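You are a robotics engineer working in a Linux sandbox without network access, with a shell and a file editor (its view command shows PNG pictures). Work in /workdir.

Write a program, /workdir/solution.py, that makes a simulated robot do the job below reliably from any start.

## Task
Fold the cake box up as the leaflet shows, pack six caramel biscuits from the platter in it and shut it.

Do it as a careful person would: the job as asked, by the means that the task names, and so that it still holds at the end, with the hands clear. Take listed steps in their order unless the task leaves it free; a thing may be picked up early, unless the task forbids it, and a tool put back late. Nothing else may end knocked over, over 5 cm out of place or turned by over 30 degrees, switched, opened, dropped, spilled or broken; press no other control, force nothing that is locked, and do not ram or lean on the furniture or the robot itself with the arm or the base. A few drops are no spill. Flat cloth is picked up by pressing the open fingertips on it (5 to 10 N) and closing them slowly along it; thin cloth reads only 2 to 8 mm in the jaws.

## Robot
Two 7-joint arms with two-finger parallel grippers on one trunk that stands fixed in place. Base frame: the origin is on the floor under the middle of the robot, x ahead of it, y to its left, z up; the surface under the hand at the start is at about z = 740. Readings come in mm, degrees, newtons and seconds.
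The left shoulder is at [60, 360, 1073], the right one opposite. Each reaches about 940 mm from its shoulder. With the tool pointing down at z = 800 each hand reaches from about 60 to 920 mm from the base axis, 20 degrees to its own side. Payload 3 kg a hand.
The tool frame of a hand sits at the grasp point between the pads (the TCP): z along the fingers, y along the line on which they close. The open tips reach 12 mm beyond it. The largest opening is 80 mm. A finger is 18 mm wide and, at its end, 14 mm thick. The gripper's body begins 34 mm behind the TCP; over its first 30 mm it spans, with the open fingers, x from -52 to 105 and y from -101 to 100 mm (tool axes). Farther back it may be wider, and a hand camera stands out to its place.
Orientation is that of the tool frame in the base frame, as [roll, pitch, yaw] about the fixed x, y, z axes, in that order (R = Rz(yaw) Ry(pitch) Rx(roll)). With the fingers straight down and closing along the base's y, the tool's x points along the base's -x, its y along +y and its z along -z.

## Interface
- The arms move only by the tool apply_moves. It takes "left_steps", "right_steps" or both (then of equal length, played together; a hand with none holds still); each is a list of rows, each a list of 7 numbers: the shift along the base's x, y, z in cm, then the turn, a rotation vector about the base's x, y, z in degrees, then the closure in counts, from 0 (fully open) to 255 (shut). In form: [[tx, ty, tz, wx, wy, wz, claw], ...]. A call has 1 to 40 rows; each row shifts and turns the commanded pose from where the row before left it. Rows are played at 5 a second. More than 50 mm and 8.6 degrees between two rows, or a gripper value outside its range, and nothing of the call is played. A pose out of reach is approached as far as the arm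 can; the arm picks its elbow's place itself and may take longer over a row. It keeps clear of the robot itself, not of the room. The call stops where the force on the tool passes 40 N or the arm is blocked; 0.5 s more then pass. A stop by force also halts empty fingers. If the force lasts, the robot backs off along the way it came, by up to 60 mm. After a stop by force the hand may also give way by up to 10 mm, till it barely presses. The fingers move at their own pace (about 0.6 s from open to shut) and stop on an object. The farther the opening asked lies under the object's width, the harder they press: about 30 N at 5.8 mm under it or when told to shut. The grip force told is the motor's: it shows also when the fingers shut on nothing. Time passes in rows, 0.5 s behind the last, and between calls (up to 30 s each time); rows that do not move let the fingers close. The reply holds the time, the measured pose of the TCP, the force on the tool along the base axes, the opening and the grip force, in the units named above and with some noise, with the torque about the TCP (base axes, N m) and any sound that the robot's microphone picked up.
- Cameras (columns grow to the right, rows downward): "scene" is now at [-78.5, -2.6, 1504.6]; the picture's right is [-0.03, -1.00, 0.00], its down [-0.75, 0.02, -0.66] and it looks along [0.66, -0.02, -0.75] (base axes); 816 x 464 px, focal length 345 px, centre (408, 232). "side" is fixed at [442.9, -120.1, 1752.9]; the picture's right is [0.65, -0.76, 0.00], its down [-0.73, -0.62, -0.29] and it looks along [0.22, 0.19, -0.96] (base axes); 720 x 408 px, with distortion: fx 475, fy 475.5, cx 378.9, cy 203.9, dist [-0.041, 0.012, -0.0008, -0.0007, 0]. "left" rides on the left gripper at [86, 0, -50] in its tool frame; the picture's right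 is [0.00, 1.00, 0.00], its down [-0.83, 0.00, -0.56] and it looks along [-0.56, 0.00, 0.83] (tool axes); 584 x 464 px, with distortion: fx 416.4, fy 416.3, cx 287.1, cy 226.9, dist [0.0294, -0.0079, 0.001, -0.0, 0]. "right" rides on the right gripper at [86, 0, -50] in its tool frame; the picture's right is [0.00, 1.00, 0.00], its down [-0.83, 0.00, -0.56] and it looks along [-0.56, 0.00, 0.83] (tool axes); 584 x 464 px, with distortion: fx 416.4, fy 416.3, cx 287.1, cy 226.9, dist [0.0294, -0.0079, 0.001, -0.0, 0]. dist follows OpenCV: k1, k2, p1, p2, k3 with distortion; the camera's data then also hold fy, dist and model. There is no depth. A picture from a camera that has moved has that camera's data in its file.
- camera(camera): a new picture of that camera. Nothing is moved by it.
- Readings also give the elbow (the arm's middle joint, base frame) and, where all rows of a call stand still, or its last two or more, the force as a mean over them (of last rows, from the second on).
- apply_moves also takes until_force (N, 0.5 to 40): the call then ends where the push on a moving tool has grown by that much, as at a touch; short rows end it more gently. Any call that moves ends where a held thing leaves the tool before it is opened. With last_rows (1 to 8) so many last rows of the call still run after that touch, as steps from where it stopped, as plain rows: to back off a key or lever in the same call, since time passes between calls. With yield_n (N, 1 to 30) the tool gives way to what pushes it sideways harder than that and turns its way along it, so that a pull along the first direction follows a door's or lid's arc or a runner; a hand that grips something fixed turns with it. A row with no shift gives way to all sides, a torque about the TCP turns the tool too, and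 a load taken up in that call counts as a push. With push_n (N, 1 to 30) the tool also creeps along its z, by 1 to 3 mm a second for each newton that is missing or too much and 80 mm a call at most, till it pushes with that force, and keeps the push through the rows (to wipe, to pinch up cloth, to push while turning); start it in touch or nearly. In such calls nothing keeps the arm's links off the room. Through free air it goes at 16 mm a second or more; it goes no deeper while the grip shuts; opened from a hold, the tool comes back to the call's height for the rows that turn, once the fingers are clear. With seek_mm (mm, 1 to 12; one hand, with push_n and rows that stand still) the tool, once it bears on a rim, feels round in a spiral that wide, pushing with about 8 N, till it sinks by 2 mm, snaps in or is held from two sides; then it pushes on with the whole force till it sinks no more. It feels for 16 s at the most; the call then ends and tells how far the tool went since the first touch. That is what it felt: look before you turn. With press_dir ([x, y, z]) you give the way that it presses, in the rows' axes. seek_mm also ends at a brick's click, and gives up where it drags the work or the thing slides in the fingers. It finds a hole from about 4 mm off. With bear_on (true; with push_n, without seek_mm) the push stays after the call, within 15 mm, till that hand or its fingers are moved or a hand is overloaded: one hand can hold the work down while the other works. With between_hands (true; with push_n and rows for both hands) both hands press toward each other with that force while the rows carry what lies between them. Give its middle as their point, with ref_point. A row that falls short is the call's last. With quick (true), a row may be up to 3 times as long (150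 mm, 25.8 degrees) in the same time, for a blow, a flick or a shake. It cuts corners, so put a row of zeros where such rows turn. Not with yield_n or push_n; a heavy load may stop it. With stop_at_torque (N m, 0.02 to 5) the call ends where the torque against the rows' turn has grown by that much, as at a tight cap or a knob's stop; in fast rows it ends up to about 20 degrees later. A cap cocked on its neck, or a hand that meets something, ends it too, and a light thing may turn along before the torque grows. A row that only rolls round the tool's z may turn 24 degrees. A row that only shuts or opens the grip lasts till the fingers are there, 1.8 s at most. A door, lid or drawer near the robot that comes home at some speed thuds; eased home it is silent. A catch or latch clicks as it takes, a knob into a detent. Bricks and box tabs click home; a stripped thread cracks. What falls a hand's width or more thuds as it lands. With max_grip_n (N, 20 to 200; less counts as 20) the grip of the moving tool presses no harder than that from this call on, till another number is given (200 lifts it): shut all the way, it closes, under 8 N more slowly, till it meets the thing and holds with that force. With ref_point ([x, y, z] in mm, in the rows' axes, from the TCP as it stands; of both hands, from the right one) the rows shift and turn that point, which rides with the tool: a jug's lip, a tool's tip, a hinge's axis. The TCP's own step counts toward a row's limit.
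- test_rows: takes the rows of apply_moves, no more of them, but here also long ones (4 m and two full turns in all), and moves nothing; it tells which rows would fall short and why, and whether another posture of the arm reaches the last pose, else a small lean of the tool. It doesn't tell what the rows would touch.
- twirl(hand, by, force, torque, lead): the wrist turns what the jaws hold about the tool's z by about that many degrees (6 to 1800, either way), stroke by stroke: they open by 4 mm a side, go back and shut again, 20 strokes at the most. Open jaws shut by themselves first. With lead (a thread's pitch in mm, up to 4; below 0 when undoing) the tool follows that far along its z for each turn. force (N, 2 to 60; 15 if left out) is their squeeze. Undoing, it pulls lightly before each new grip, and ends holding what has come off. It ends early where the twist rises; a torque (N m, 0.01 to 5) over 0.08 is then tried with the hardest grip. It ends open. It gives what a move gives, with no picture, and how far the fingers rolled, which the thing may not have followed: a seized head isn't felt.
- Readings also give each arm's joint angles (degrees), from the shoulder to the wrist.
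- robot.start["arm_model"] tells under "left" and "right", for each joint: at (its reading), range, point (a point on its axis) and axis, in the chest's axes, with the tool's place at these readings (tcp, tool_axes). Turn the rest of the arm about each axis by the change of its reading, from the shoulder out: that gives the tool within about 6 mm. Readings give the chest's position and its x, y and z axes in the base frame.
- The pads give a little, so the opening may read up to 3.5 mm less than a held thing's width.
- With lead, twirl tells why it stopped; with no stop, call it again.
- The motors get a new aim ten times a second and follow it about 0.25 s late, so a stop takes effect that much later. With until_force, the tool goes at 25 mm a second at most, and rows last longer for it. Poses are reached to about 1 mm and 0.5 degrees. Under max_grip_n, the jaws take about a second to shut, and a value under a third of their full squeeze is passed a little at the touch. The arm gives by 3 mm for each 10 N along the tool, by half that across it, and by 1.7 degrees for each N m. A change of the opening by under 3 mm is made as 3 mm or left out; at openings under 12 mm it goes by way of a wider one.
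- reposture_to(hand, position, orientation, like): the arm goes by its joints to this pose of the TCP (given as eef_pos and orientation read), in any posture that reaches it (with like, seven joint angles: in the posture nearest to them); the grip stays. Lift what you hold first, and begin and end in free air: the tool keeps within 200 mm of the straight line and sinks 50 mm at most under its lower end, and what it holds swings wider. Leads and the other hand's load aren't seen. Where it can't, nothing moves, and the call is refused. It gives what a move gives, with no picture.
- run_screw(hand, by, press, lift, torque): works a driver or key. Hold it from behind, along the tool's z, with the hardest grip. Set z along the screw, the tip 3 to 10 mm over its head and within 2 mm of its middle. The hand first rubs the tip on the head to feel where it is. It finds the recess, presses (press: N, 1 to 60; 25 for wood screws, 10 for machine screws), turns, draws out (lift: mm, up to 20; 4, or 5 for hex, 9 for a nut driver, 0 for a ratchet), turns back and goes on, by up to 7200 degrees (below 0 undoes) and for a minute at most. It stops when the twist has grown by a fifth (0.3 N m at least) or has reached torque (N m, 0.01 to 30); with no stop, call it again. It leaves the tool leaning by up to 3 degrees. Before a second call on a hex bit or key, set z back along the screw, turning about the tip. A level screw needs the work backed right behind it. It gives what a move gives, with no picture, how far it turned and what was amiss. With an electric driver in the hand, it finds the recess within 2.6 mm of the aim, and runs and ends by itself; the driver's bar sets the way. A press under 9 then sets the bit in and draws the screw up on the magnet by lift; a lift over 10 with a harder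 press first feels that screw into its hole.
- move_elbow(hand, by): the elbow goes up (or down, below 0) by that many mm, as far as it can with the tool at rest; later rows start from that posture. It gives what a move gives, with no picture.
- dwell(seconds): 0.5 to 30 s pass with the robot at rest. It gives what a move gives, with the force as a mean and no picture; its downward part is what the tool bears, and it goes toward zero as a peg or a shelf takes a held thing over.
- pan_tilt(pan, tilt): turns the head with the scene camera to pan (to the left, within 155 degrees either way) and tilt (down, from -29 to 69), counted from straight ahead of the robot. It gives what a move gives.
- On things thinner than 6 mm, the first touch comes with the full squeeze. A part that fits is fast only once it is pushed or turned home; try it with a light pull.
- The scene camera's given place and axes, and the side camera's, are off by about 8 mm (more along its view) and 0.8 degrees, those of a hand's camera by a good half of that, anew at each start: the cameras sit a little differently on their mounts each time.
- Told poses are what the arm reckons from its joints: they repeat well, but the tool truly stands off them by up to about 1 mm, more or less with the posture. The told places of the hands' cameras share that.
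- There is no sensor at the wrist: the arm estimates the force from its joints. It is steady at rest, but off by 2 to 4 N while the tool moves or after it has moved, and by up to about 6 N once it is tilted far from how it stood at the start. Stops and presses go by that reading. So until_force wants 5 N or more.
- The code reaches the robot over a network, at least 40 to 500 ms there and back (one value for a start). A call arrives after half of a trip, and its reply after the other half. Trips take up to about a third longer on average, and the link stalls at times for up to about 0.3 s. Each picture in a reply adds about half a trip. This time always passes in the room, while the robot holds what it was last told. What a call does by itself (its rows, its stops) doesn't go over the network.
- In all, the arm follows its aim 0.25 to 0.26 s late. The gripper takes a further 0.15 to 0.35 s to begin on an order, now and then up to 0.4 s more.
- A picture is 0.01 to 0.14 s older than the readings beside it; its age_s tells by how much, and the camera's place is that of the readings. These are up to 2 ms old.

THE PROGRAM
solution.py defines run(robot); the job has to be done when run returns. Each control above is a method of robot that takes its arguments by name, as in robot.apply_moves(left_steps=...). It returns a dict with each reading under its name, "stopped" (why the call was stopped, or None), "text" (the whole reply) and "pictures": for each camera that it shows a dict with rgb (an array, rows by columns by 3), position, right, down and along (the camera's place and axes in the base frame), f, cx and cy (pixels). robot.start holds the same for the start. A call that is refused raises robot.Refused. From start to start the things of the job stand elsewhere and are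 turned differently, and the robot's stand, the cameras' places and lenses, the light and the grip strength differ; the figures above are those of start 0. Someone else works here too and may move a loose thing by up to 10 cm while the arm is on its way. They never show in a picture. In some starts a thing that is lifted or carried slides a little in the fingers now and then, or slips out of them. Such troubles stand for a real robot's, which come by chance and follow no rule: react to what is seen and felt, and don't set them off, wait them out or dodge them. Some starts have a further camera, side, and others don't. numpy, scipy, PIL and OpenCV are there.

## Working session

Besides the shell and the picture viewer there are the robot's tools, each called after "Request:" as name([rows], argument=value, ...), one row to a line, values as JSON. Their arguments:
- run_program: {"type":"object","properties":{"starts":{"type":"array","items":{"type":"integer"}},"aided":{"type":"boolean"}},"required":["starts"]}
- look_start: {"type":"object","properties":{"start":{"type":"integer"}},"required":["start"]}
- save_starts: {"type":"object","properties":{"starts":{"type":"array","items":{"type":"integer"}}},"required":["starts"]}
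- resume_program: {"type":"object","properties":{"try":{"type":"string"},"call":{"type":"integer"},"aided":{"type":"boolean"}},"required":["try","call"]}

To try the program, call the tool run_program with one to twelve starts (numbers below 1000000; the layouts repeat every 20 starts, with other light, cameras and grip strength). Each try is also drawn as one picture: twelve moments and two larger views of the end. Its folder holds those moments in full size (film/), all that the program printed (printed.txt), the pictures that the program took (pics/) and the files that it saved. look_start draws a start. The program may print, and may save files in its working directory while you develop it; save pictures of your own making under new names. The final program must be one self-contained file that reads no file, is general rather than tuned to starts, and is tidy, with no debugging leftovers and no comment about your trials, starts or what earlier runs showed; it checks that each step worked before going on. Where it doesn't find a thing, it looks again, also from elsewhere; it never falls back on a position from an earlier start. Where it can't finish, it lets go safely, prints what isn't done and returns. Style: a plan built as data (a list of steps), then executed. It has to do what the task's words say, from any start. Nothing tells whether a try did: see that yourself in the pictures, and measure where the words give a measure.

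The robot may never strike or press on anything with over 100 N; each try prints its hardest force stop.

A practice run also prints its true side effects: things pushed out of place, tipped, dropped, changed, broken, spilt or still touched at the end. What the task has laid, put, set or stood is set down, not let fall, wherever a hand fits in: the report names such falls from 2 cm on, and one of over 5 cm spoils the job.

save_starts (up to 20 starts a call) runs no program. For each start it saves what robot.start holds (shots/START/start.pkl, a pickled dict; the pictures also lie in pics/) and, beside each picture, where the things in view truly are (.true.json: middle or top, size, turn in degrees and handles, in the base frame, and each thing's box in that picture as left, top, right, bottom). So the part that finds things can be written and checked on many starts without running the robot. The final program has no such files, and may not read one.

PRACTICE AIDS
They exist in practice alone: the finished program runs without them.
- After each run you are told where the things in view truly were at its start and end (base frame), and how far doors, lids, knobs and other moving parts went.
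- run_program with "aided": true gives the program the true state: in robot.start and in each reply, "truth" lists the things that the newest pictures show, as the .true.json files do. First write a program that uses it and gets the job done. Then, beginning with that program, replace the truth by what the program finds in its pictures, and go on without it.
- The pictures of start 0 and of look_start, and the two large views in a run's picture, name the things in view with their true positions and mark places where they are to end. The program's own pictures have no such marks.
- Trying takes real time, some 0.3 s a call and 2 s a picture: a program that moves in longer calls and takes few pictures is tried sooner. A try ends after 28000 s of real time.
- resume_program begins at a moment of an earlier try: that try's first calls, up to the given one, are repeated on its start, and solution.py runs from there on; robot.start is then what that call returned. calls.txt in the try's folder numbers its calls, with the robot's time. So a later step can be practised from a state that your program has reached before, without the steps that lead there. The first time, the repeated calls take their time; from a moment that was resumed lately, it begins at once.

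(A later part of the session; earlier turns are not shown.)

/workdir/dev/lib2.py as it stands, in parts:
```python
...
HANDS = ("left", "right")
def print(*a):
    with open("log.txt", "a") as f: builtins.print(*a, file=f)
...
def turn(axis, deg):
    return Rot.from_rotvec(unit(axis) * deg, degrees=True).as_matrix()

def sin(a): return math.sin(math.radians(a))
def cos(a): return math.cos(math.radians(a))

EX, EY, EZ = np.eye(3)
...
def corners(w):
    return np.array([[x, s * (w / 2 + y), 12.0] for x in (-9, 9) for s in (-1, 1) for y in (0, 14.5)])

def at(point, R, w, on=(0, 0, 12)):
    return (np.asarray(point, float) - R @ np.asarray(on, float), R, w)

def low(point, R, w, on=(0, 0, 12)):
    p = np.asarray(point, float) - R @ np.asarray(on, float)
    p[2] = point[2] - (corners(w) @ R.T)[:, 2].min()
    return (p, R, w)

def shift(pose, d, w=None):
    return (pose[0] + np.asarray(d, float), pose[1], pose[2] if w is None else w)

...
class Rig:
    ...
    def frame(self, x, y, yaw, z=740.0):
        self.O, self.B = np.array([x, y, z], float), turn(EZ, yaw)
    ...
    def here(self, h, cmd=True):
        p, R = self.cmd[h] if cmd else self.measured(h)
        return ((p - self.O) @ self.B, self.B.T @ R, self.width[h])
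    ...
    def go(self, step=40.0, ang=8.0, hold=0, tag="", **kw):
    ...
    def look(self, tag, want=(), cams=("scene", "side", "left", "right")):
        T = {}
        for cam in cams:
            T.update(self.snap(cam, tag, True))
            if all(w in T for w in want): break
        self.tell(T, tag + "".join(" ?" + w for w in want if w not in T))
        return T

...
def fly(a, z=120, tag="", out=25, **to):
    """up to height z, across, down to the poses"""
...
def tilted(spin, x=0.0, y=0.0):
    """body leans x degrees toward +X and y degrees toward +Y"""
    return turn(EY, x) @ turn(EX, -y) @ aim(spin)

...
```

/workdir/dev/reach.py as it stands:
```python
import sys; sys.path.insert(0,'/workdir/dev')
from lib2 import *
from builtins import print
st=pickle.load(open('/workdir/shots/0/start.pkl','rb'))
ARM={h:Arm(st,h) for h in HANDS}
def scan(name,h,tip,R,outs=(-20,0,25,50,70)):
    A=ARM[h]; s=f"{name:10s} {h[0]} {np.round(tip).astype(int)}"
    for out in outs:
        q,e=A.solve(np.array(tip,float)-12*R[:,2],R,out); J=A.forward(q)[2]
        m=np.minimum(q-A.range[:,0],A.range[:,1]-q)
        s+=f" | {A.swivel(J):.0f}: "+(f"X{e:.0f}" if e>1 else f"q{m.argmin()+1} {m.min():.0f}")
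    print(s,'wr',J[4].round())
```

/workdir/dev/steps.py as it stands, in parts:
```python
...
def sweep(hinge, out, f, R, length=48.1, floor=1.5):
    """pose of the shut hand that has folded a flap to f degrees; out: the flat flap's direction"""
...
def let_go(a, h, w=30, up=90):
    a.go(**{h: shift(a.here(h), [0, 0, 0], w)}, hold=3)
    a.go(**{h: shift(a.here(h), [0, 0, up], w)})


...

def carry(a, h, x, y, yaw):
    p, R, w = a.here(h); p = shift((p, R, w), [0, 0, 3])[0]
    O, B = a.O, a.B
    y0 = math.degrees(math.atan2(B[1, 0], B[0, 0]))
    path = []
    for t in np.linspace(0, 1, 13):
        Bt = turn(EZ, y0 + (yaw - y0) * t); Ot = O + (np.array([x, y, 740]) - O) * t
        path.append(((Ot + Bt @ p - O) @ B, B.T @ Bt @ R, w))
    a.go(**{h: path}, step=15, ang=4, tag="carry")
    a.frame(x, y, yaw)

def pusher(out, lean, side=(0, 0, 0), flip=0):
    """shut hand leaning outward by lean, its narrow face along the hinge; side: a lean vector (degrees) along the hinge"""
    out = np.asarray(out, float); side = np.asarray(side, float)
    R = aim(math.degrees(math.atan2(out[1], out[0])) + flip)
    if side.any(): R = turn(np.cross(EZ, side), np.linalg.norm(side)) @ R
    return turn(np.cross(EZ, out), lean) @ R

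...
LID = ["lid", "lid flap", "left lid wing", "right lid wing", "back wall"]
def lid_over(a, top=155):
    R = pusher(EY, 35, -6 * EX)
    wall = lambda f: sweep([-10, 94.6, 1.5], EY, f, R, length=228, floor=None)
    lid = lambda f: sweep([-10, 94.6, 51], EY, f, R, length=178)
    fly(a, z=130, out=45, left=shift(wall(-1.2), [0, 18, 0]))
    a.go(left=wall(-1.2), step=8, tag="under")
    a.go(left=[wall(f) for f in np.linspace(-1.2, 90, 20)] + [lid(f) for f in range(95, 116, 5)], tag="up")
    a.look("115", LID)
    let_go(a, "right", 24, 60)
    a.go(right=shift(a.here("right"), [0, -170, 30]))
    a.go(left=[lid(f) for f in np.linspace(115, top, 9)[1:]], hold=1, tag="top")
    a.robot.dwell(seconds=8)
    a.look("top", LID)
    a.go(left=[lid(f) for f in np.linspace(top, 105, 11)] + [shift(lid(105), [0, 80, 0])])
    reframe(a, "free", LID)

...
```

```bash
cd /workdir && awk '$2>626 && $2<641' runs/031*/calls.txt | tr '\n' ';'; sed -i 's/fly(a, z=130, out=45, left=shift(wall(-1.2), \[0, 18, 0\]))/fly(a, z=130, out=45, left=shift(wall(-1.2), [0, 42, 0]))/; s/R = pusher(EY, 35, -6 \* EX)/R = pusher(EY, 38, -6 * EX)/' dev/steps.py
cat dev/lib2.py dev/steps.py > solution.py; cat >> solution.py <<'E'
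def run(robot):
    a = Rig(robot)
    a.frame(491, 170, 25); a.width["right"] = 0
    try:
        lid_over(a)
    except SystemExit: pass
E
```

```text
311 626.8 s apply_moves;312 626.9 s camera;313 627.0 s camera;314 627.2 s camera;315 628.7 s reposture_to;316 630.0 s apply_moves;317 631.2 s apply_moves;318 633.2 s apply_moves;319 637.4 s reposture_to;320 639.1 s apply_moves;321 640.3 s apply_moves;
```

Request:
resume_program(try="031_start0", call=318, aided=true)

```text
start 0: the program ran to its end; ended at 660 s after 18 calls; force stops 1, the hardest at 40 N; side effects: caramel cake broken; cake box lid is still touched; caramel biscuit was let fall 2 cm into its place; picture: runs/032_start0/film.png
truly, at the start (base frame, mm): cake box middle [527.0, 110.0, 741.0], turned -3.0 degrees; caramel biscuit middle [764.0, -233.0, 758.0], turned 82.0 degrees; cake box inside top [527.0, 112.0, 743.0], turned -3.0 degrees; caramel biscuit middle [775.0, -158.0, 758.0], turned 122.0 degrees; caramel biscuit middle [687.0, -223.0, 758.0], turned 162.0 degrees; caramel biscuit middle [698.0, -147.0, 758.0], turned -158.0 degrees; caramel biscuit middle [610.0, -212.0, 758.0], turned -118.0 degrees; caramel biscuit middle [621.0, -136.0, 758.0], turned -78.0 degrees; cake box right back ear middle [648.0, 222.0, 741.0], turned to 0.0 degrees (shut 90.0, open 0.0); cake box right side middle [641.0, 103.0, 741.0], turned to 0.0 degrees (shut 90.0, open 0.0); cake box right lid wing middle [645.0, 340.0, 741.0], turned to 0.0 degrees (shut 90.0, open 0.0); cake box back wall middle [534.0, 229.0, 741.0], turned to -0.0 degrees (shut 90.0, open 0.0); cake box lid middle [541.0, 343.0, 741.0], turned to 0.0 degrees (shut 90.0, open 0.0); cake box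 inner wall middle [516.0, -64.0, 741.0], turned to 0.0 degrees (shut 90.0, open 0.0); cake box leaflet middle [947.0, 155.0, 873.0], turned -84.0 degrees; cake box wall top middle [518.0, -37.0, 741.0], turned to -0.0 degrees (shut 90.0, open 0.0)
truly, at the end (base frame, mm): cake box middle [495.0, 162.0, 741.0], turned 27.0 degrees; caramel biscuit middle [501.0, 226.0, 753.0], turned -77.0 degrees; cake box inside top [494.0, 164.0, 743.0], turned 27.0 degrees; caramel biscuit middle [441.0, 196.0, 753.0], turned -156.0 degrees; caramel biscuit middle [524.0, 182.0, 753.0], turned 123.0 degrees; caramel biscuit middle [486.0, 105.0, 753.0], turned 84.0 degrees; caramel biscuit middle [611.0, -211.0, 758.0], turned -116.0 degrees; caramel biscuit middle [9348.0, -7652.0, -59990.0], turned 169.0 degrees; cake box lid flap middle [439.0, 274.0, 971.0], turned to 52.5 degrees (shut 90.0, open 0.0); cake box lid middle [435.0, 281.0, 868.0], turned to 36.5 degrees (shut 90.0, open 0.0); cake box left lid wing middle [369.0, 227.0, 873.0], turned to 94.6 degrees (shut 90.0, open 0.0); cake box right lid wing middle [517.0, 302.0, 873.0], turned to 97.7 degrees (shut 90.0, open 0.0); cake box wall top middle [536.0, 81.0, 791.0], turned to 80.4 degrees (shut 90.0, open 0.0); cake box front wall middle [538.0, 78.0, 766.0], turned to 89.5 degrees (shut 90.0, open 0.0); cake box inner wall middle [535.0, 84.0, 768.0], turned to 98.6 degrees (shut 90.0, open 0.0); cake box back wall middle [445.0, 261.0, 760.0], turned to 49.3 degrees (shut 90.0, open 0.0)
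truly, parts that move: cake box right back ear turns from 90 (shut) to 0 (open) degrees: 0 at the start, 0 to 87 on the way, 87 at the end; cake box right side turns from 90 (shut) to 0 (open) degrees: 0 at the start, 0 to 90.1 on the way, 90 at the end; cake box right lid wing turns from 90 (shut) to 0 (open) degrees: 0 at the start, 0 to 165.7 on the way, 97.7 at the end; cake box back wall turns from 90 (shut) to 0 (open) degrees: -0 at the start, -0 to 90.5 on the way, 49.3 at the end; cake box lid turns from 90 (shut) to 0 (open) degrees: 0 at the start, -1.8 to 62.8 on the way, 36.5 at the end; cake box inner wall turns from 90 (shut) to 0 (open) degrees: 0 at the start, 0 to 98.7 on the way, 98.6 at the end; cake box wall top turns from 90 (shut) to 0 (open) degrees: -0 at the start, -0 to 80.4 on the way, 80.4 at the end; cake box right front ear turns from 90 (shut) to 0 (open) degrees: 89.6 at the start, 89.6 to 89.6 on the way, 89.6 at the end
```

```bash
cd /workdir && dev/L 230; tail -8 runs/032*/calls.txt | tr '\n' ';'
```

```text
   swing left 6.2s miss 25 e 0.6 dq 188 z 212 119 119 [-109.   33.   52.  144. -159.  -28. -140.] [ 17. -24. -67. 170.  30.  32.  44.] None
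[634] under: L(-8,322,-20) e(0.4,-0.5,0.2)/0.2 F(1,1,0) w0 s42 
[639] up: L(-9,30,204) e(0.5,-0.5,-0.3)/0.3 F(3,2,1) w0 s2 
    115 | back wall 90; front wall 90; inner wall 99; n.lid wing 95; n.side 90; lid 24; lid flap 52; f.front ear 90; f.lid wing 98; wall top 80 | box ([491.0, 170.0, 742.0], 25.0, 0)
[647] top: L(-9,-54,125) e(0.8,0.2,-0.2)/0.3 F(1,-0,1) w0 s-1 
    top | back wall 90; front wall 90; inner wall 99; n.lid wing 95; n.side 90; lid 63; lid flap 52; f.lid wing 98; f.side 90; wall top 80 | box ([495.0, 162.0, 741.0], 27.0, 0)
    free | back wall 49; front wall 90; inner wall 99; n.lid wing 95; lid 36; lid flap 52; f.lid wing 98; wall top 80 | box ([495.0, 162.0, 741.0], 27.0, 0)
329 647.1 s apply_moves;330 655.7 s dwell;331 655.8 s camera;332 656.0 s camera;333 656.1 s camera;334 656.3 s camera;335 659.7 s apply_moves;336 659.8 s camera;
```

View /workdir/runs/032_start0/film.png

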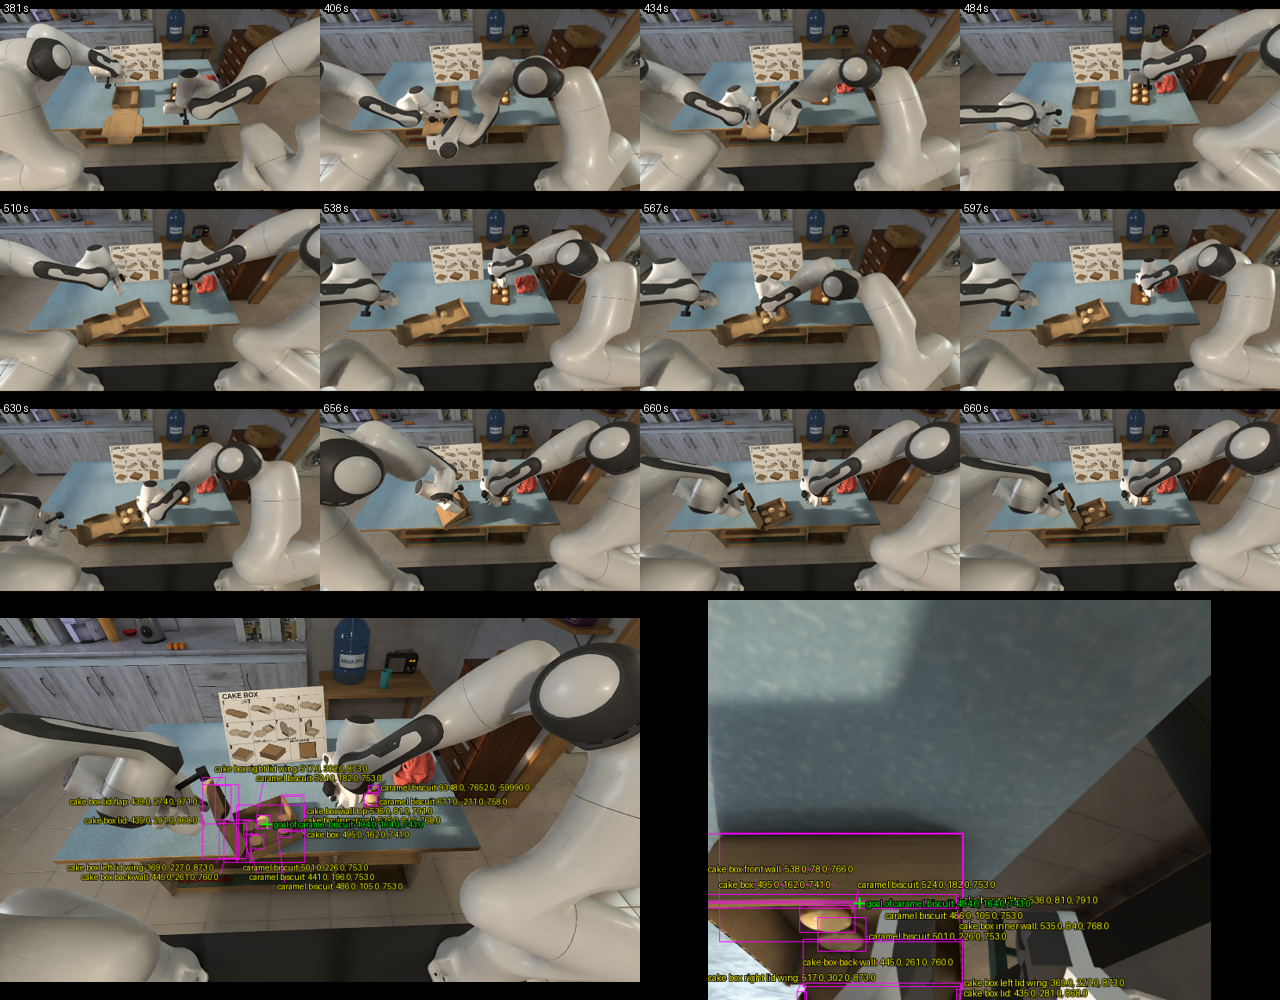

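```bash
cd /workdir && diff <(head -318 runs/031*/calls.txt) <(head -318 runs/032*/calls.txt) | head -40; cat runs/032*/printed.txt | head; ls runs/032*/film
```

```text
205,210c205,210
< 205 411.0 s apply_moves
< 206 411.1 s camera
< 207 415.8 s reposture_to
< 208 416.8 s apply_moves
< 209 418.4 s apply_moves
< 210 421.2 s reposture_to
---
> 205 411.8 s apply_moves
> 206 411.9 s camera
> 207 416.5 s reposture_to
> 208 417.6 s apply_moves
> 209 418.5 s apply_moves
> 210 421.3 s reposture_to
223,228c223,228
< 223 450.9 s apply_moves
< 224 454.1 s reposture_to
< 225 455.5 s apply_moves
< 226 457.4 s apply_moves
< 227 458.6 s apply_moves
< 228 459.6 s apply_moves
---
> 223 450.7 s apply_moves
> 224 453.9 s reposture_to
> 225 455.4 s apply_moves
> 226 457.2 s apply_moves
> 227 458.4 s apply_moves
> 228 459.4 s apply_moves
235,318c235,318
< 235 479.8 s apply_moves
< 236 479.9 s camera
< 237 481.4 s apply_moves
< 238 483.7 s reposture_to
< 239 485.0 s apply_moves
< 240 486.0 s apply_moves
< 241 486.8 s apply_moves
< 242 490.4 s reposture_to
< 243 491.6 s apply_moves
< 244 493.1 s apply_moves
< 245 495.1 s apply_moves
00_381s.png
01_406s.png
02_434s.png
03_484s.png
04_510s.png
05_538s.png
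06_567s.png
07_597s.png
08_630s.png
09_656s.png
10_660s.png
11_660s.png
```

```bash
cd /workdir && paste <(sed -n 250,318p runs/031*/calls.txt | awk '{printf "%s %.1f %s\n",$1,$2-p,$4; p=$2}') <(sed -n 250,318p runs/032*/calls.txt | awk '{printf "%.1f\n",$2-p; p=$2}') | awk '{d=$2-$4; if (d>0.35||d<-0.35) print}'; sed -n 276,300p runs/031*/calls.txt | tr '\n' ';'
```

```text
250 508.9 apply_moves	508.4
267 2.6 reposture_to	2.1
268 2.0 apply_moves	1.2
289 4.6 apply_moves	1.4
294 1.8 reposture_to	1.3
298 4.5 apply_moves	1.6
303 2.7 reposture_to	1.7
304 1.9 apply_moves	1.2
276 556.2 s reposture_to;277 558.2 s apply_moves;278 559.6 s apply_moves;279 561.9 s apply_moves;280 566.7 s apply_moves;281 568.4 s apply_moves;282 570.0 s apply_moves;283 571.5 s apply_moves;284 572.3 s apply_moves;285 574.7 s reposture_to;286 575.9 s apply_moves;287 577.4 s apply_moves;288 579.8 s apply_moves;289 584.4 s apply_moves;290 586.1 s apply_moves;291 587.7 s apply_moves;292 589.2 s apply_moves;293 590.0 s apply_moves;294 591.8 s reposture_to;295 593.1 s apply_moves;296 594.5 s apply_moves;297 597.3 s apply_moves;298 601.8 s apply_moves;299 603.4 s apply_moves;300 605.1 s apply_moves;
```

View /workdir/runs/032_start0/film/07_597s.png

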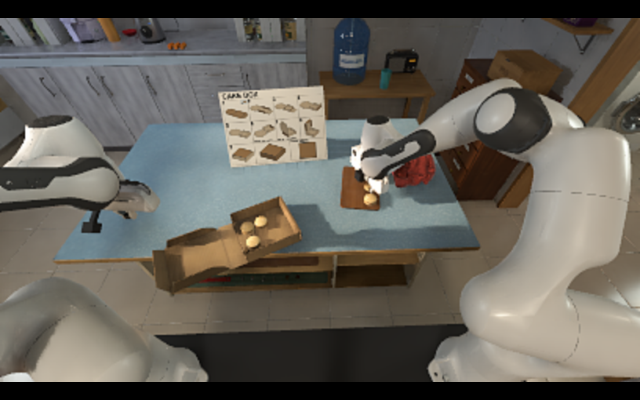

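```bash
cd /workdir && python3 - <<'E'
import pickle,cv2,numpy as np,json,glob
s=pickle.load(open('runs/031_start0/shots.pkl','rb'))
ims=[p['rgb'] for t,c,p,_ in s if c=='right' and t=='packed']
for st in (3,5):
    ims.append(pickle.load(open(f'shots/{st}/start.pkl','rb'))['pictures']['right']['rgb'])
cv2.imwrite('v/a.png',np.hstack(ims)[...,::-1])
print([t for t in json.load(open(glob.glob('shots/0/pics/*scene.true.json')[0])) if 'biscuit' in t['name'] or 'platter' in t['name']][:2])
E
```

```text
Traceback (most recent call last):
  File "<stdin>", line 7, in <module>
TypeError: string indices must be integers, not 'str'
```

View /workdir/v/a.png

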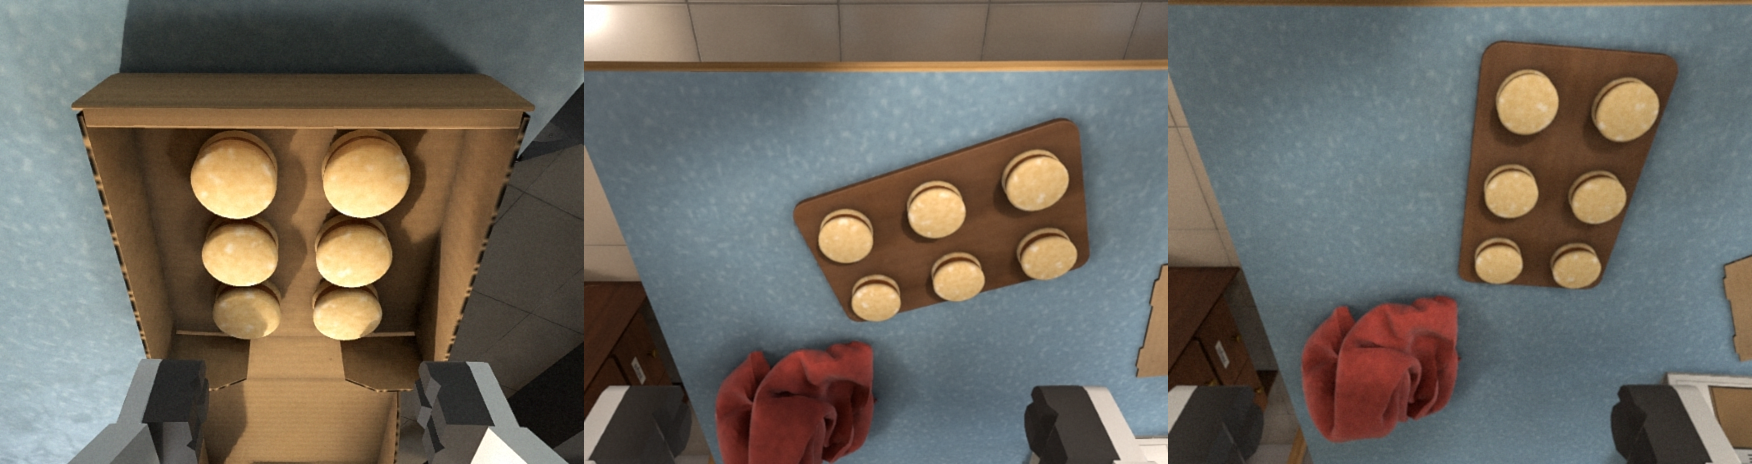

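```bash
cd /workdir && cat dev/lib2.py dev/steps.py > solution.py; cat >> solution.py <<'E'
def run(robot):
    a = Rig(robot)
    a.frame(491, 170, 25); a.width["right"] = 40
    def B():
        r = robot.camera(camera="right"); a.shots.append(("", "right", r["pictures"]["right"], None)); pickle.dump(a.shots, open("shots.pkl", "wb"))
        print("   ", [(np.array(t["centre"]) - r["right_eef_pos"]).round().tolist() for t in r["truth"] if "biscuit" in t["name"]], r["right_eef_pos"], r["right_width"], r["right_gripper_force"])
    print(robot.start["text"][:600]); B()
    p = a.here("right")
    a.go(right=[shift(p, [0, 0, 54]), shift(p, [0, 100, 54])], step=25, tag="lift"); print(a.last["text"][:400]); B()
    for k in range(3):
        a.go(right=shift(a.here("right"), [0, 0, 0], 62), hold=3)
        a.go(right=shift(p, [0, 0, 60], 62)); a.go(right=shift(p, [0, 0, 0], 62), step=20); B()
        a.go(right=shift(p, [0, 0, 0], 40), hold=3, max_grip_n=20); B()
        a.go(right=shift(p, [0, 0, 54], 40), step=25, tag="lift"); B()
        a.go(right=shift(p, [0, 0, 0], 40), step=15, tag="down"); B()
E
```

```text
(no output)
```

Request:
resume_program(try="032_start0", call=288, aided=true)

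```text
start 0: the program crashed; ended at 575 s after 1 calls; force stops 0; side effects: caramel cake is still touched; caramel biscuit was let fall 2 cm into its place; picture: runs/033_start0/film.png
truly, at the start (base frame, mm): cake box middle [527.0, 110.0, 741.0], turned -3.0 degrees; caramel biscuit middle [764.0, -233.0, 758.0], turned 82.0 degrees; cake box inside top [527.0, 112.0, 743.0], turned -3.0 degrees; caramel biscuit middle [775.0, -158.0, 758.0], turned 122.0 degrees; caramel biscuit middle [687.0, -223.0, 758.0], turned 162.0 degrees; caramel biscuit middle [698.0, -147.0, 758.0], turned -158.0 degrees; caramel biscuit middle [610.0, -212.0, 758.0], turned -118.0 degrees; caramel biscuit middle [621.0, -136.0, 758.0], turned -78.0 degrees; cake box right back ear middle [648.0, 222.0, 741.0], turned to 0.0 degrees (shut 90.0, open 0.0); cake box right side middle [641.0, 103.0, 741.0], turned to 0.0 degrees (shut 90.0, open 0.0); cake box right lid wing middle [645.0, 340.0, 741.0], turned to 0.0 degrees (shut 90.0, open 0.0); cake box back wall middle [534.0, 229.0, 741.0], turned to -0.0 degrees (shut 90.0, open 0.0); cake box lid middle [541.0, 343.0, 741.0], turned to 0.0 degrees (shut 90.0, open 0.0); cake box inner wall middle [516.0, -64.0, 741.0], turned to 0.0 degrees (shut 90.0, open 0.0); cake box leaflet middle [947.0, 155.0, 873.0], turned -84.0 degrees; cake box wall top middle [518.0, -37.0, 741.0], turned to -0.0 degrees (shut 90.0, open 0.0)
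truly, at the end (base frame, mm): cake box middle [490.0, 171.0, 741.0], turned 25.0 degrees; caramel biscuit middle [437.0, 205.0, 753.0], turned -158.0 degrees; cake box inside top [489.0, 172.0, 743.0], turned 25.0 degrees; caramel biscuit middle [520.0, 188.0, 753.0], turned 122.0 degrees; caramel biscuit middle [687.0, -223.0, 758.0], turned 162.0 degrees; caramel biscuit middle [764.0, -233.0, 758.0], turned 82.0 degrees; caramel biscuit middle [609.0, -212.0, 758.0], turned -117.0 degrees; caramel biscuit middle [619.0, -136.0, 758.0], turned -78.0 degrees; platter middle [693.0, -185.0, 744.0], turned 82.0 degrees; cake box lid flap middle [348.0, 475.0, 758.0], turned to 52.4 degrees (shut 90.0, open 0.0); cake box right lid wing middle [465.0, 420.0, 761.0], turned to 97.8 degrees (shut 90.0, open 0.0); cake box lid middle [391.0, 382.0, 742.0], turned to -1.4 degrees (shut 90.0, open 0.0); cake box left lid wing middle [314.0, 350.0, 761.0], turned to 94.7 degrees (shut 90.0, open 0.0); red t-shirt middle [776.0, -407.0, 772.0], its own corners (two of the hem, then the upper outer ends) [[758.0, -416.0, 761.0], [779.0, -422.0, 741.0], [795.0, -347.0, 741.0], [800.0, -512.0, 747.0]], the middle of its top edge [838.0, -411.0, 741.0], 19% lying open; cake box right back ear middle [507.0, 282.0, 766.0], turned to 85.7 degrees (shut 90.0, open 0.0); cake box back wall middle [439.0, 279.0, 742.0], turned to 1.1 degrees (shut 90.0, open 0.0)
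truly, parts that move: cake box right back ear turns from 90 (shut) to 0 (open) degrees: 0 at the start, 0 to 85.8 on the way, 85.7 at the end; cake box right side turns from 90 (shut) to 0 (open) degrees: 0 at the start, 0 to 90 on the way, 89.8 at the end; cake box right lid wing turns from 90 (shut) to 0 (open) degrees: 0 at the start, 0 to 165.7 on the way, 97.8 at the end; cake box back wall turns from 90 (shut) to 0 (open) degrees: -0 at the start, -0 to 1.4 on the way, 1.1 at the end; cake box lid turns from 90 (shut) to 0 (open) degrees: 0 at the start, -1.8 to 0.1 on the way, -1.4 at the end; cake box inner wall turns from 90 (shut) to 0 (open) degrees: 0 at the start, 0 to 98.7 on the way, 98.7 at the end; cake box wall top turns from 90 (shut) to 0 (open) degrees: -0 at the start, -0 to 80.4 on the way, 80.4 at the end; cake box right front ear turns from 90 (shut) to 0 (open) degrees: 89.6 at the start, 89.6 to 89.6 on the way, 89.6 at the end
Traceback (most recent call last):
  File "solution.py", line 549, in run
    print(robot.start["text"][:600]); B()
                                      ~^^
  File "solution.py", line 548, in B
    print("   ", [(np.array(t["centre"]) - r["right_eef_pos"]).round().tolist() for t in r["truth"] if "biscuit" in t["name"]], r["right_eef_pos"], r["right_width"], r["right_gripper_force"])
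                                           ~^^^^^^^^^^^^^^^^^
KeyError: 'right_eef_pos'
```

```bash
cd /workdir && dev/L 260 | grep -v "^left_\|^chest\|^head"
```

```text
time: 574.4
right_eef_pos: [609.3, -211.9, 765.9]
right_orientation: [179.8, 0.1, -65.2]
right_contact_force: [-0.2, -0.6, -0.6]
right_mean force: [-0.24, -0.5, -0.34]
right_ft_torque: [-0.02, 0.04, 0.17]
right_width: 43.6
right_gripper_force: 16.1
right_joint angles: [-24.
```

```bash
cd /workdir && python3 - <<'E'
s=open('solution.py').read()
s=s.replace('r["right_eef_pos"]','a.last["right_eef_pos"]').replace('r["right_width"], r["right_gripper_force"]','a.last["right_width"], a.last["right_gripper_force"]').replace('if "biscuit" in t["name"]], a.last','if "biscuit" in t["name"]][:2], a.last').replace('print(robot.start["text"][:600]); ','').replace(' print(a.last["text"][:400]);','')
s=s.replace('for t in r["truth"] if "biscuit" in t["name"]][:2]','for t in sorted(r["truth"], key=lambda t: np.linalg.norm(np.array(t["centre"]) - a.last["right_eef_pos"])) if "biscuit" in t["name"]][:1]').replace("e[:150]","e[:250]")
open('solution.py','w').write(s)
E
paste <(sed -n 250,288p runs/031*/calls.txt | awk '{printf "%s %.1f %s\n",$1,$2-p,$4; p=$2}') <(sed -n 250,288p runs/033*/calls.txt | awk '{printf "%.1f\n",$2-p; p=$2}') | awk '{d=$2-$4; if (d>0.35||d<-0.35) print}'
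```

```text
262 4.5 apply_moves	1.3
267 2.6 reposture_to	1.3
268 2.0 apply_moves	1.2
```

Request:
resume_program(try="032_start0", call=288, aided=true)

```text
start 0: the program crashed; ended at 575 s after 1 calls; force stops 0; side effects: caramel cake is still touched; caramel biscuit was let fall 2 cm into its place; picture: runs/034_start0/film.png
truly, at the start (base frame, mm): cake box middle [527.0, 110.0, 741.0], turned -3.0 degrees; caramel biscuit middle [764.0, -233.0, 758.0], turned 82.0 degrees; cake box inside top [527.0, 112.0, 743.0], turned -3.0 degrees; caramel biscuit middle [775.0, -158.0, 758.0], turned 122.0 degrees; caramel biscuit middle [687.0, -223.0, 758.0], turned 162.0 degrees; caramel biscuit middle [698.0, -147.0, 758.0], turned -158.0 degrees; caramel biscuit middle [610.0, -212.0, 758.0], turned -118.0 degrees; caramel biscuit middle [621.0, -136.0, 758.0], turned -78.0 degrees; cake box right back ear middle [648.0, 222.0, 741.0], turned to 0.0 degrees (shut 90.0, open 0.0); cake box right side middle [641.0, 103.0, 741.0], turned to 0.0 degrees (shut 90.0, open 0.0); cake box right lid wing middle [645.0, 340.0, 741.0], turned to 0.0 degrees (shut 90.0, open 0.0); cake box back wall middle [534.0, 229.0, 741.0], turned to -0.0 degrees (shut 90.0, open 0.0); cake box lid middle [541.0, 343.0, 741.0], turned to 0.0 degrees (shut 90.0, open 0.0); cake box inner wall middle [516.0, -64.0, 741.0], turned to 0.0 degrees (shut 90.0, open 0.0); cake box leaflet middle [947.0, 155.0, 873.0], turned -84.0 degrees; cake box wall top middle [518.0, -37.0, 741.0], turned to -0.0 degrees (shut 90.0, open 0.0)
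truly, at the end (base frame, mm): cake box middle [490.0, 171.0, 741.0], turned 25.0 degrees; caramel biscuit middle [437.0, 205.0, 753.0], turned -158.0 degrees; cake box inside top [489.0, 172.0, 743.0], turned 25.0 degrees; caramel biscuit middle [520.0, 188.0, 753.0], turned 122.0 degrees; caramel biscuit middle [687.0, -223.0, 758.0], turned 162.0 degrees; caramel biscuit middle [764.0, -233.0, 758.0], turned 82.0 degrees; caramel biscuit middle [609.0, -212.0, 758.0], turned -117.0 degrees; caramel biscuit middle [619.0, -136.0, 758.0], turned -78.0 degrees; platter middle [693.0, -185.0, 744.0], turned 82.0 degrees; cake box lid flap middle [348.0, 475.0, 758.0], turned to 52.4 degrees (shut 90.0, open 0.0); cake box right lid wing middle [465.0, 420.0, 761.0], turned to 97.8 degrees (shut 90.0, open 0.0); cake box lid middle [391.0, 382.0, 742.0], turned to -1.4 degrees (shut 90.0, open 0.0); cake box left lid wing middle [314.0, 350.0, 761.0], turned to 94.7 degrees (shut 90.0, open 0.0); red t-shirt middle [776.0, -407.0, 772.0], its own corners (two of the hem, then the upper outer ends) [[758.0, -416.0, 761.0], [779.0, -422.0, 741.0], [795.0, -347.0, 741.0], [800.0, -512.0, 747.0]], the middle of its top edge [838.0, -411.0, 741.0], 19% lying open; cake box right back ear middle [507.0, 282.0, 766.0], turned to 85.7 degrees (shut 90.0, open 0.0); cake box back wall middle [439.0, 279.0, 742.0], turned to 1.1 degrees (shut 90.0, open 0.0)
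truly, parts that move: cake box right back ear turns from 90 (shut) to 0 (open) degrees: 0 at the start, 0 to 85.7 on the way, 85.7 at the end; cake box right side turns from 90 (shut) to 0 (open) degrees: 0 at the start, 0 to 0 on the way, 0 at the end; cake box right lid wing turns from 90 (shut) to 0 (open) degrees: 0 at the start, 0 to 97.8 on the way, 97.8 at the end; cake box back wall turns from 90 (shut) to 0 (open) degrees: -0 at the start, -0 to 1.1 on the way, 1.1 at the end; cake box lid turns from 90 (shut) to 0 (open) degrees: 0 at the start, -1.4 to 0 on the way, -1.4 at the end; cake box inner wall turns from 90 (shut) to 0 (open) degrees: 0 at the start, 0 to 0 on the way, 0 at the end; cake box wall top turns from 90 (shut) to 0 (open) degrees: -0 at the start, -0 to -0 on the way, -0 at the end; cake box lid flap turns from 90 (shut) to 0 (open) degrees: 52.4 at the start, 52.4 to 52.4 on the way, 52.4 at the end
Traceback (most recent call last):
  File "solution.py", line 549, in run
    B()
    ~^^
  File "solution.py", line 548, in B
    print("   ", [(np.array(t["centre"]) - a.last["right_eef_pos"]).round().tolist() for t in sorted(r["truth"], key=lambda t: np.linalg.norm(np.array(t["centre"]) - a.last["right_eef_pos"])) if "biscuit" in t["name"]][:1], a.last["right_eef_pos"], a.last["right_width"], a.last["right_gripper_force"])
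                                                                                              ~~~~~~^^^^^^^^^^^^^^^^^^^^^^^^^^^^^^^^^^^^^^^^^^^^^^^^^^^^^^^^^^^^^^^^^^^^^^^^^^^^^^^^^^^^^^^^^^^
  File "solution.py", line 548, in <lambda>
    print("   ", [(np.array(t["centre"]) - a.last["right_eef_pos"]).round().tolist() for t in sorted(r["truth"], key=lambda t: np.linalg.norm(np.array(t["centre"]) - a.last["right_eef_pos"])) if "biscuit" in t["name"]][:1], a.last["right_eef_pos"], a.last["right_width"], a.last["right_gripper_force"])
                                                                                                                                                       ~^^^^^^^^^^
KeyError: 'centre'
```

```bash
cd /workdir && dev/L 360
```

```text
cat: /workdir/runs/034_start0/log.txt: No such file or directory
```

```bash
cd /workdir && cat dev/lib2.py dev/steps.py > solution.py; cat >> solution.py <<'E'
def run(robot):
    a = Rig(robot)
    a.frame(491, 170, 25); a.width["right"] = 40
    def B():
        r = robot.camera(camera="right"); p = np.array(a.last["right_eef_pos"])
        c = sorted([np.array(t["centre"]) - p for t in r["truth"] if "biscuit" in t["name"] and "centre" in t], key=np.linalg.norm)
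        print("   ", c[0].round() if c else None, a.last["right_width"], a.last["right_gripper_force"])
        return c[0]
    c = B()
    p = a.here("right")
    for k in range(8):
        w = 40 if k < 4 else 38
        a.go(right=[shift(p, [0, 0, 54], w), shift(p, [0, 50, 54], w), shift(p, [0, 0, 54], w)], step=25); c = B()
        if a.last["right_width"] > 42: a.go(right=shift(p, [0, 0, 0], w), step=15)
        a.go(right=shift(a.here("right"), [0, 0, 0], 62), hold=3)
        a.go(right=shift(p, [0, 0, 40], 62)); c = B() @ a.B
        p = shift(p, [c[0], c[1], 0], 62)
        a.go(right=[shift(p, [0, 0, 40]), p], step=20)
        a.go(right=shift(p, [0, 0, 0], 40 if k < 3 else 38), hold=3, max_grip_n=20 if k < 3 else 200); print("grip", k); B()
E
sed -i 's/e\[:150\]/e[:300]/' solution.py
```

```text
(no output)
```

Request:
resume_program(try="032_start0", call=288, aided=true)

```text
start 0: the program ran to its end; ended at 653 s after 70 calls; force stops 1, the hardest at 40 N; side effects: caramel cake broken; caramel cake broken; caramel cake broken; caramel cake broken; caramel cake is still touched; caramel cake was dropped, not set down; picture: runs/035_start0/film.png
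truly, at the start (base frame, mm): cake box middle [527.0, 110.0, 741.0], turned -3.0 degrees; caramel biscuit middle [764.0, -233.0, 758.0], turned 82.0 degrees; cake box inside top [527.0, 112.0, 743.0], turned -3.0 degrees; caramel biscuit middle [775.0, -158.0, 758.0], turned 122.0 degrees; caramel biscuit middle [687.0, -223.0, 758.0], turned 162.0 degrees; caramel biscuit middle [698.0, -147.0, 758.0], turned -158.0 degrees; caramel biscuit middle [610.0, -212.0, 758.0], turned -118.0 degrees; caramel biscuit middle [621.0, -136.0, 758.0], turned -78.0 degrees; cake box right back ear middle [648.0, 222.0, 741.0], turned to 0.0 degrees (shut 90.0, open 0.0); cake box right side middle [641.0, 103.0, 741.0], turned to 0.0 degrees (shut 90.0, open 0.0); cake box right lid wing middle [645.0, 340.0, 741.0], turned to 0.0 degrees (shut 90.0, open 0.0); cake box back wall middle [534.0, 229.0, 741.0], turned to -0.0 degrees (shut 90.0, open 0.0); cake box lid middle [541.0, 343.0, 741.0], turned to 0.0 degrees (shut 90.0, open 0.0); cake box inner wall middle [516.0, -64.0, 741.0], turned to 0.0 degrees (shut 90.0, open 0.0); cake box leaflet middle [947.0, 155.0, 873.0], turned -84.0 degrees; cake box wall top middle [518.0, -37.0, 741.0], turned to -0.0 degrees (shut 90.0, open 0.0)
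truly, at the end (base frame, mm): cake box middle [490.0, 171.0, 741.0], turned 25.0 degrees; caramel biscuit middle [437.0, 205.0, 753.0], turned -158.0 degrees; cake box inside top [489.0, 172.0, 743.0], turned 25.0 degrees; caramel biscuit middle [520.0, 188.0, 753.0], turned 122.0 degrees; caramel biscuit middle [9348.0, -9652.0, -59990.0], turned -117.0 degrees; caramel biscuit middle [688.0, -222.0, 758.0], turned 163.0 degrees; caramel biscuit middle [9349.0, -5652.0, -59990.0], turned 82.0 degrees; caramel biscuit middle [9348.0, -10652.0, -59990.0], turned -78.0 degrees; platter middle [692.0, -185.0, 744.0], turned 82.0 degrees; cake box lid flap middle [348.0, 475.0, 758.0], turned to 52.4 degrees (shut 90.0, open 0.0); red t-shirt middle [776.0, -407.0, 772.0], its own corners (two of the hem, then the upper outer ends) [[758.0, -416.0, 761.0], [779.0, -422.0, 741.0], [795.0, -347.0, 741.0], [800.0, -512.0, 747.0]], the middle of its top edge [838.0, -411.0, 741.0], 19% lying open; cake box right lid wing middle [465.0, 420.0, 761.0], turned to 97.8 degrees (shut 90.0, open 0.0); cake box lid middle [391.0, 382.0, 742.0], turned to -1.4 degrees (shut 90.0, open 0.0); cake box left lid wing middle [314.0, 350.0, 761.0], turned to 94.7 degrees (shut 90.0, open 0.0); cake box right back ear middle [507.0, 282.0, 766.0], turned to 85.7 degrees (shut 90.0, open 0.0); cake box back wall middle [439.0, 279.0, 742.0], turned to 1.1 degrees (shut 90.0, open 0.0)
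truly, parts that move: cake box right back ear turns from 90 (shut) to 0 (open) degrees: 0 at the start, 0 to 85.7 on the way, 85.7 at the end; cake box right side turns from 90 (shut) to 0 (open) degrees: 0 at the start, 0 to 0 on the way, 0 at the end; cake box right lid wing turns from 90 (shut) to 0 (open) degrees: 0 at the start, 0 to 97.8 on the way, 97.8 at the end; cake box back wall turns from 90 (shut) to 0 (open) degrees: -0 at the start, -0 to 1.1 on the way, 1.1 at the end; cake box lid turns from 90 (shut) to 0 (open) degrees: 0 at the start, -1.4 to 0 on the way, -1.4 at the end; cake box inner wall turns from 90 (shut) to 0 (open) degrees: 0 at the start, 0 to 98.7 on the way, 98.7 at the end; cake box wall top turns from 90 (shut) to 0 (open) degrees: -0 at the start, -0 to 80.4 on the way, 80.4 at the end; cake box lid flap turns from 90 (shut) to 0 (open) degrees: 52.4 at the start, 52.4 to 52.4 on the way, 52.4 at the end
```

```bash
cd /workdir && dev/L 420
```

```text
    [-0. -0. -8.] 43.6 16.1
    [-0.  0. -8.] 43.6 15.9
    [  0.  -0. -47.] 62.4 0.0
grip 0
    [-1.  0. -8.] 43.6 17.5
    [ 0.  0. -8.] 43.6 17.4
    [  0.   1. -47.] 62.4 0.0
grip 1
    [ 0. -1. -7.] 43.6 17.2
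    [-0. -0. -6.] 43.6 17.1
    [  1.  -0. -47.] 62.4 0.1
grip 2
    [-0.  0. -7.] 43.6 18.3
    [-0. -0. -8.] 43.6 18.1
    [ -0.   1. -47.] 62.4 0.1
[615] : R(-51,-396,13) e(0.9,-0.3,-0.5)/0.2 F(0,-0,0) w34 s25 ['heard: crash', 'stopped in row 1 (right hand): the force on the tool passed its limit at 40 N (the readings are from after the stop); the commanded pose is now the measured one']
grip 3
    [ 7. 74. -7.] 33.7 0.0
    [  8.  74. -62.] 37.6 0.1
    [  8.  75. -48.] 61.4 0.0
[624] : R(-14,-331,14) e(-0.6,-0.1,0.3)/0.1 F(1,-1,-1) w38 s27 ['heard: crash']
grip 4
    [146. -97.  -8.] 37.6 0.0
    [145. -98. -62.] 37.6 0.1
    [145. -97. -49.] 61.4 0.0
[634] : R(77,-480,14) e(-0.4,0.3,0.5)/0.1 F(1,-0,-0) w38 s30 ['heard: crash']
grip 5
    [-77.  11.  -8.] 37.6 0.1
    [-76.  11. -62.] 37.6 0.0
    [-77.  11. -49.] 61.4 0.0
[643] : R(11,-438,14) e(-0.7,-0.1,0.5)/0.2 F(1,1,-0) w44 s28 ['heard: crash']
grip 6
    [ 0. -0. -7.] 43.6 29.6
    [ 0. -0. -7.] 43.6 29.7
    [  1.   0. -48.] 62.4 0.2
grip 7
    [-0.  0. -8.] 43.6 28.7
```

```bash
cd /workdir && cat > /tmp/s.py <<'E'
exec(open('dev/reach.py').read()); exec(open('dev/steps.py').read())
for (cx,cy,yaw) in ((490,160,15),(480,150,10)):
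  B=turn(EZ,yaw); O=np.array([cx,cy,740.])
  for side in (0,10,20):
    R=pusher(EY,38,side*EX)
    for nm,P in (("in",shift(sweep([-45,94.6,1.5],EY,-1.2,R,228,None),[0,42,0])),("in hi",shift(sweep([-45,94.6,1.5],EY,-1.2,R,228,None),[0,42,130])),("90",sweep([-45,94.6,1.5],EY,90,R,228,None))):
        scan(f"{yaw} {side} {nm}","left",O+B@(P[0]+12*R[:,2]),B@R,(0,25,45,65))
E
python3 /tmp/s.py
```

```text
15 0 in    l [352 500 720] | 0: q4 25 | 25: q4 21 | 45: q4 22 | 65: q7 25 wr [231. 612. 889.]
15 0 in hi l [352 500 850] | -0: q4 17 | 25: q4 14 | 45: q4 15 | 65: q4 17 wr [ 231.  612. 1020.]
15 0 90    l [420 248 958] | -0: q4 10 | 25: q4 6 | 42: q7 5 | 42: q7 5 wr [ 300.  385. 1108.]
15 10 in   l [350 500 720] | 0: q4 29 | 25: q4 26 | 45: q4 28 | 65: q7 26 wr [266. 628. 899.]
15 10 in hi l [350 500 850] | 0: q4 22 | 25: q4 20 | 45: q4 21 | 65: q4 23 wr [ 265.  629. 1029.]
15 10 90   l [419 250 958] | -0: q4 16 | 25: q4 13 | 45: q7 9 | 48: q7 5 wr [ 336.  403. 1116.]
15 20 in   l [348 500 721] | 0: q4 33 | 25: q4 31 | 45: q4 33 | 65: q2 26 wr [302. 641. 904.]
15 20 in hi l [348 500 851] | 0: q4 28 | 25: q4 26 | 45: q4 27 | 65: q7 25 wr [ 302.  643. 1032.]
15 20 90   l [419 251 958] | -0: q4 23 | 25: q4 20 | 45: q7 13 | 53: q7 5 wr [ 374.  417. 1119.]
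10 0 in    l [372 501 720] | 0: q4 29 | 25: q4 25 | 45: q4 26 | 65: q2 27 wr [262. 619. 892.]
10 0 in hi l [372 501 850] | 0: q4 21 | 25: q4 19 | 45: q4 19 | 65: q4 21 wr [ 262.  620. 1022.]
10 0 90    l [418 244 958] | -0: q4 11 | 25: q4 8 | 45: q7 7 | 46: q7 5 wr [ 310.  390. 1108.]
10 10 in   l [370 501 720] | 0: q4 32 | 25: q4 30 | 45: q4 32 | 65: q2 26 wr [298. 633. 902.]
10 10 in hi l [370 501 850] | 0: q4 26 | 25: q4 25 | 45: q4 25 | 65: q7 27 wr [ 297.  634. 1031.]
10 10 90   l [417 245 958] | -0: q4 18 | 25: q4 15 | 45: q7 13 | 52: q7 5 wr [ 348.  405. 1116.]
10 20 in   l [368 501 721] | 0: q4 37 | 25: q4 36 | 45: q4 37 | 65: q2 25 wr [335. 643. 906.]
10 20 in hi l [368 501 851] | 0: q4 32 | 25: q4 31 | 45: q4 32 | 65: q7 27 wr [ 335.  645. 1034.]
10 20 90   l [417 247 958] | -0: q4 24 | 25: q4 22 | 45: q7 16 | 56: q7 5 wr [ 387.  416. 1119.]
```

```bash
cd /workdir && python3 - <<'E'
s=open('dev/steps.py').read()
s=s[:s.index('def lid_over')]
s+='''def lid_over(a, top=156):
    R = pusher(EY, 38, 12 * EX)
    wall = lambda f: sweep([-40, 94.6, 1.5], EY, f, R, length=228, floor=None)
    lid = lambda f: sweep([-40, 94.6, 51], EY, f, R, length=float(np.interp(f, [110, top], [178, 100])))
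    fly(a, z=130, out=25, left=shift(wall(-1.2), [0, 42, 0]))
    a.go(left=wall(-1.2), step=8, tag="under")
    a.go(left=[wall(f) for f in np.linspace(-1.2, 90, 20)], tag="up")
    carry(a, HANDS, 520, 155, 0, 0)
    a.go(left=[lid(f) for f in range(95, 116, 5)], tag="115")
    a.look("115", LID)
    let_go(a, "right", 24, 50)
    a.go(right=shift(a.here("right"), [0, -190, 30]))
    a.go(left=[lid(f) for f in np.linspace(115, top, 9)[1:]], hold=1, tag="top")
    a.look("top", LID)

def vee(th, fold, a=35.0, b=18.0, X=35.0):
    d, n = np.array([0, -cos(th), sin(th)]), np.array([0, sin(th), cos(th)])
    C = np.array([X, 94.6, 51]) + 177.4 * d
    A = C - a * d + 1.5 * n
    B = C + b * (d * cos(fold) - n * sin(fold)) + 1.5 * (n * cos(fold) + d * sin(fold))
    R = tilted(180, 0, math.degrees(math.atan2(B[2] - A[2], A[1] - B[1])))
    return at((A + B) / 2, R, float(np.linalg.norm(A - B)))

def lid_tuck(a, fold=120):
    fly(a, z=170, right=vee(24, 40, b=26))
    a.go(right=vee(20, 40, b=26), step=5, tag="take")
    a.look("take", LID)
    R = pusher(EY, 40)
    stop = at([0, 96.1, 44], R, 70, (9, 0, 12))
    a.go(left=[shift(a.here("left"), [0, 40, 30]), shift(stop, [0, 25, 40]), shift(stop, [0, 12, 0])], tag="back")
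    a.go(left=stop, step=4, tag="stop")
    a.look("stop", LID)
    a.go(right=[vee(20, f, b=float(np.interp(f, [40, 70], [26, 18]))) for f in np.linspace(40, fold, 9)], hold=2, tag="fold")
    a.look("fold", LID)
    a.go(right=[vee(t, fold) for t in np.linspace(20, 9.5, 7)], hold=1, tag="in")
    a.look("in", LID)
    def lay(t, lean):
        return low([35, -50, 52.5 + 145 * sin(t)], tilted(180, 0, lean), 44, (0, -22, 12))
    a.go(right=[lay(9.5, -8), lay(9.5, 10)], step=5, tag="free")
    a.look("free", LID)
    a.go(right=[lay(t, 10) for t in np.linspace(9.5, -1.5, 8)], hold=2, tag="shut")
    a.look("shut", LID)
    a.robot.dwell(seconds=5)
    a.go(right=shift(a.here("right"), [0, 0, 130]), left=shift(a.here("left"), [0, 90, 90]), step=15)
    a.look("off", LID)
    for i in range(3):
        a.robot.dwell(seconds=20)
        a.look("later", LID)
'''
s=s[:s.index('def carry')]+'''def carry(a, hands, x, y, yaw, lift=3):
    held = {h: shift(a.here(h), [0, 0, lift]) for h in ([hands] if isinstance(hands, str) else hands)}
    O, B = a.O, a.B
    y0 = math.degrees(math.atan2(B[1, 0], B[0, 0]))
    path = {h: [] for h in held}
    for t in np.linspace(0, 1, 13):
        Bt = turn(EZ, y0 + (yaw - y0) * t); Ot = O + (np.array([x, y, 740]) - O) * t
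        for h, (p, R, w) in held.items(): path[h].append(((Ot + Bt @ p - O) @ B, B.T @ Bt @ R, w))
    a.go(**path, step=15, ang=4, tag="carry")
    a.frame(x, y, yaw)

'''+s[s.index('def pusher'):]
open('dev/steps.py','w').write(s)
E
cat dev/lib2.py dev/steps.py > solution.py; cat >> solution.py <<'E'
def run(robot):
    a = Rig(robot)
    a.frame(491, 170, 25); a.width["right"] = 0
    try:
        lid_over(a)
        lid_tuck(a)
    except SystemExit: pass
E
python3 - <<'E'
exec(open('/workdir/solution.py').read())
from builtins import print
for P in (vee(24,40,b=26),vee(20,120),vee(9.5,120)):
    print(P[0]+12*P[1][:,2],P[1][:,2]*100,P[1][:,1]*100,P[2],(P[0]+corners(P[2])@P[1].T)[[0,1,2,3]][:,1:].tolist())
P=low([35, -50, 52.5], tilted(180, 0, 10), 44, (0, -22, 12)); print((P[0]+corners(P[2])@P[1].T)[:4])
E
```

```text
[ 35.  -63.9 113.9] [  0.  -12.2 -99.3] [ -0.  -99.3  12.2] 58.42845042490123 [[-34.87876820369267, 110.28961616045785], [-20.48746383940778, 108.51751043716857], [-92.86922431391919, 117.43040177431246], [-107.26052867820408, 119.20250749760174]]
[ 35.  -54.6  97.4] [  0.   22.8 -97.4] [ -0.  -97.4 -22.8] 32.61055104106224 [[-38.69919898492486, 101.1132073407541], [-24.580138658609982, 104.41504554119354], [-70.45301535893373, 93.68736160525349], [-84.5720756852486, 90.38552340481407]]
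[ 35.  -60.5  69.4] [  0.   40.1 -91.6] [ -0.  -91.6 -40.1] 32.61055104106223 [[-45.59949825011074, 75.98220747686635], [-32.31857511361722, 81.80175046945186], [-75.46834113390703, 62.89403480132387], [-88.74926427040054, 57.07449180873835]]
[[  26.   -50.    55. ]
 [  26.   -35.7   52.5]
 [  26.   -93.3   62.7]
 [  26.  -107.6   65.2]]
```

```bash
cd /workdir && sed -i 's/return low(\[35, -50, 52.5 + 145 \* sin(t)\], tilted(180, 0, lean), 44, (0, -22, 12))/return at([35, -47, 52.5 + 142 * sin(t) + max(0, 14.5 * sin(lean))], tilted(180, 0, lean), 44, (0, -22, 12))/' dev/steps.py solution.py && grep -c "142 \* sin" solution.py
```

```text
1
```

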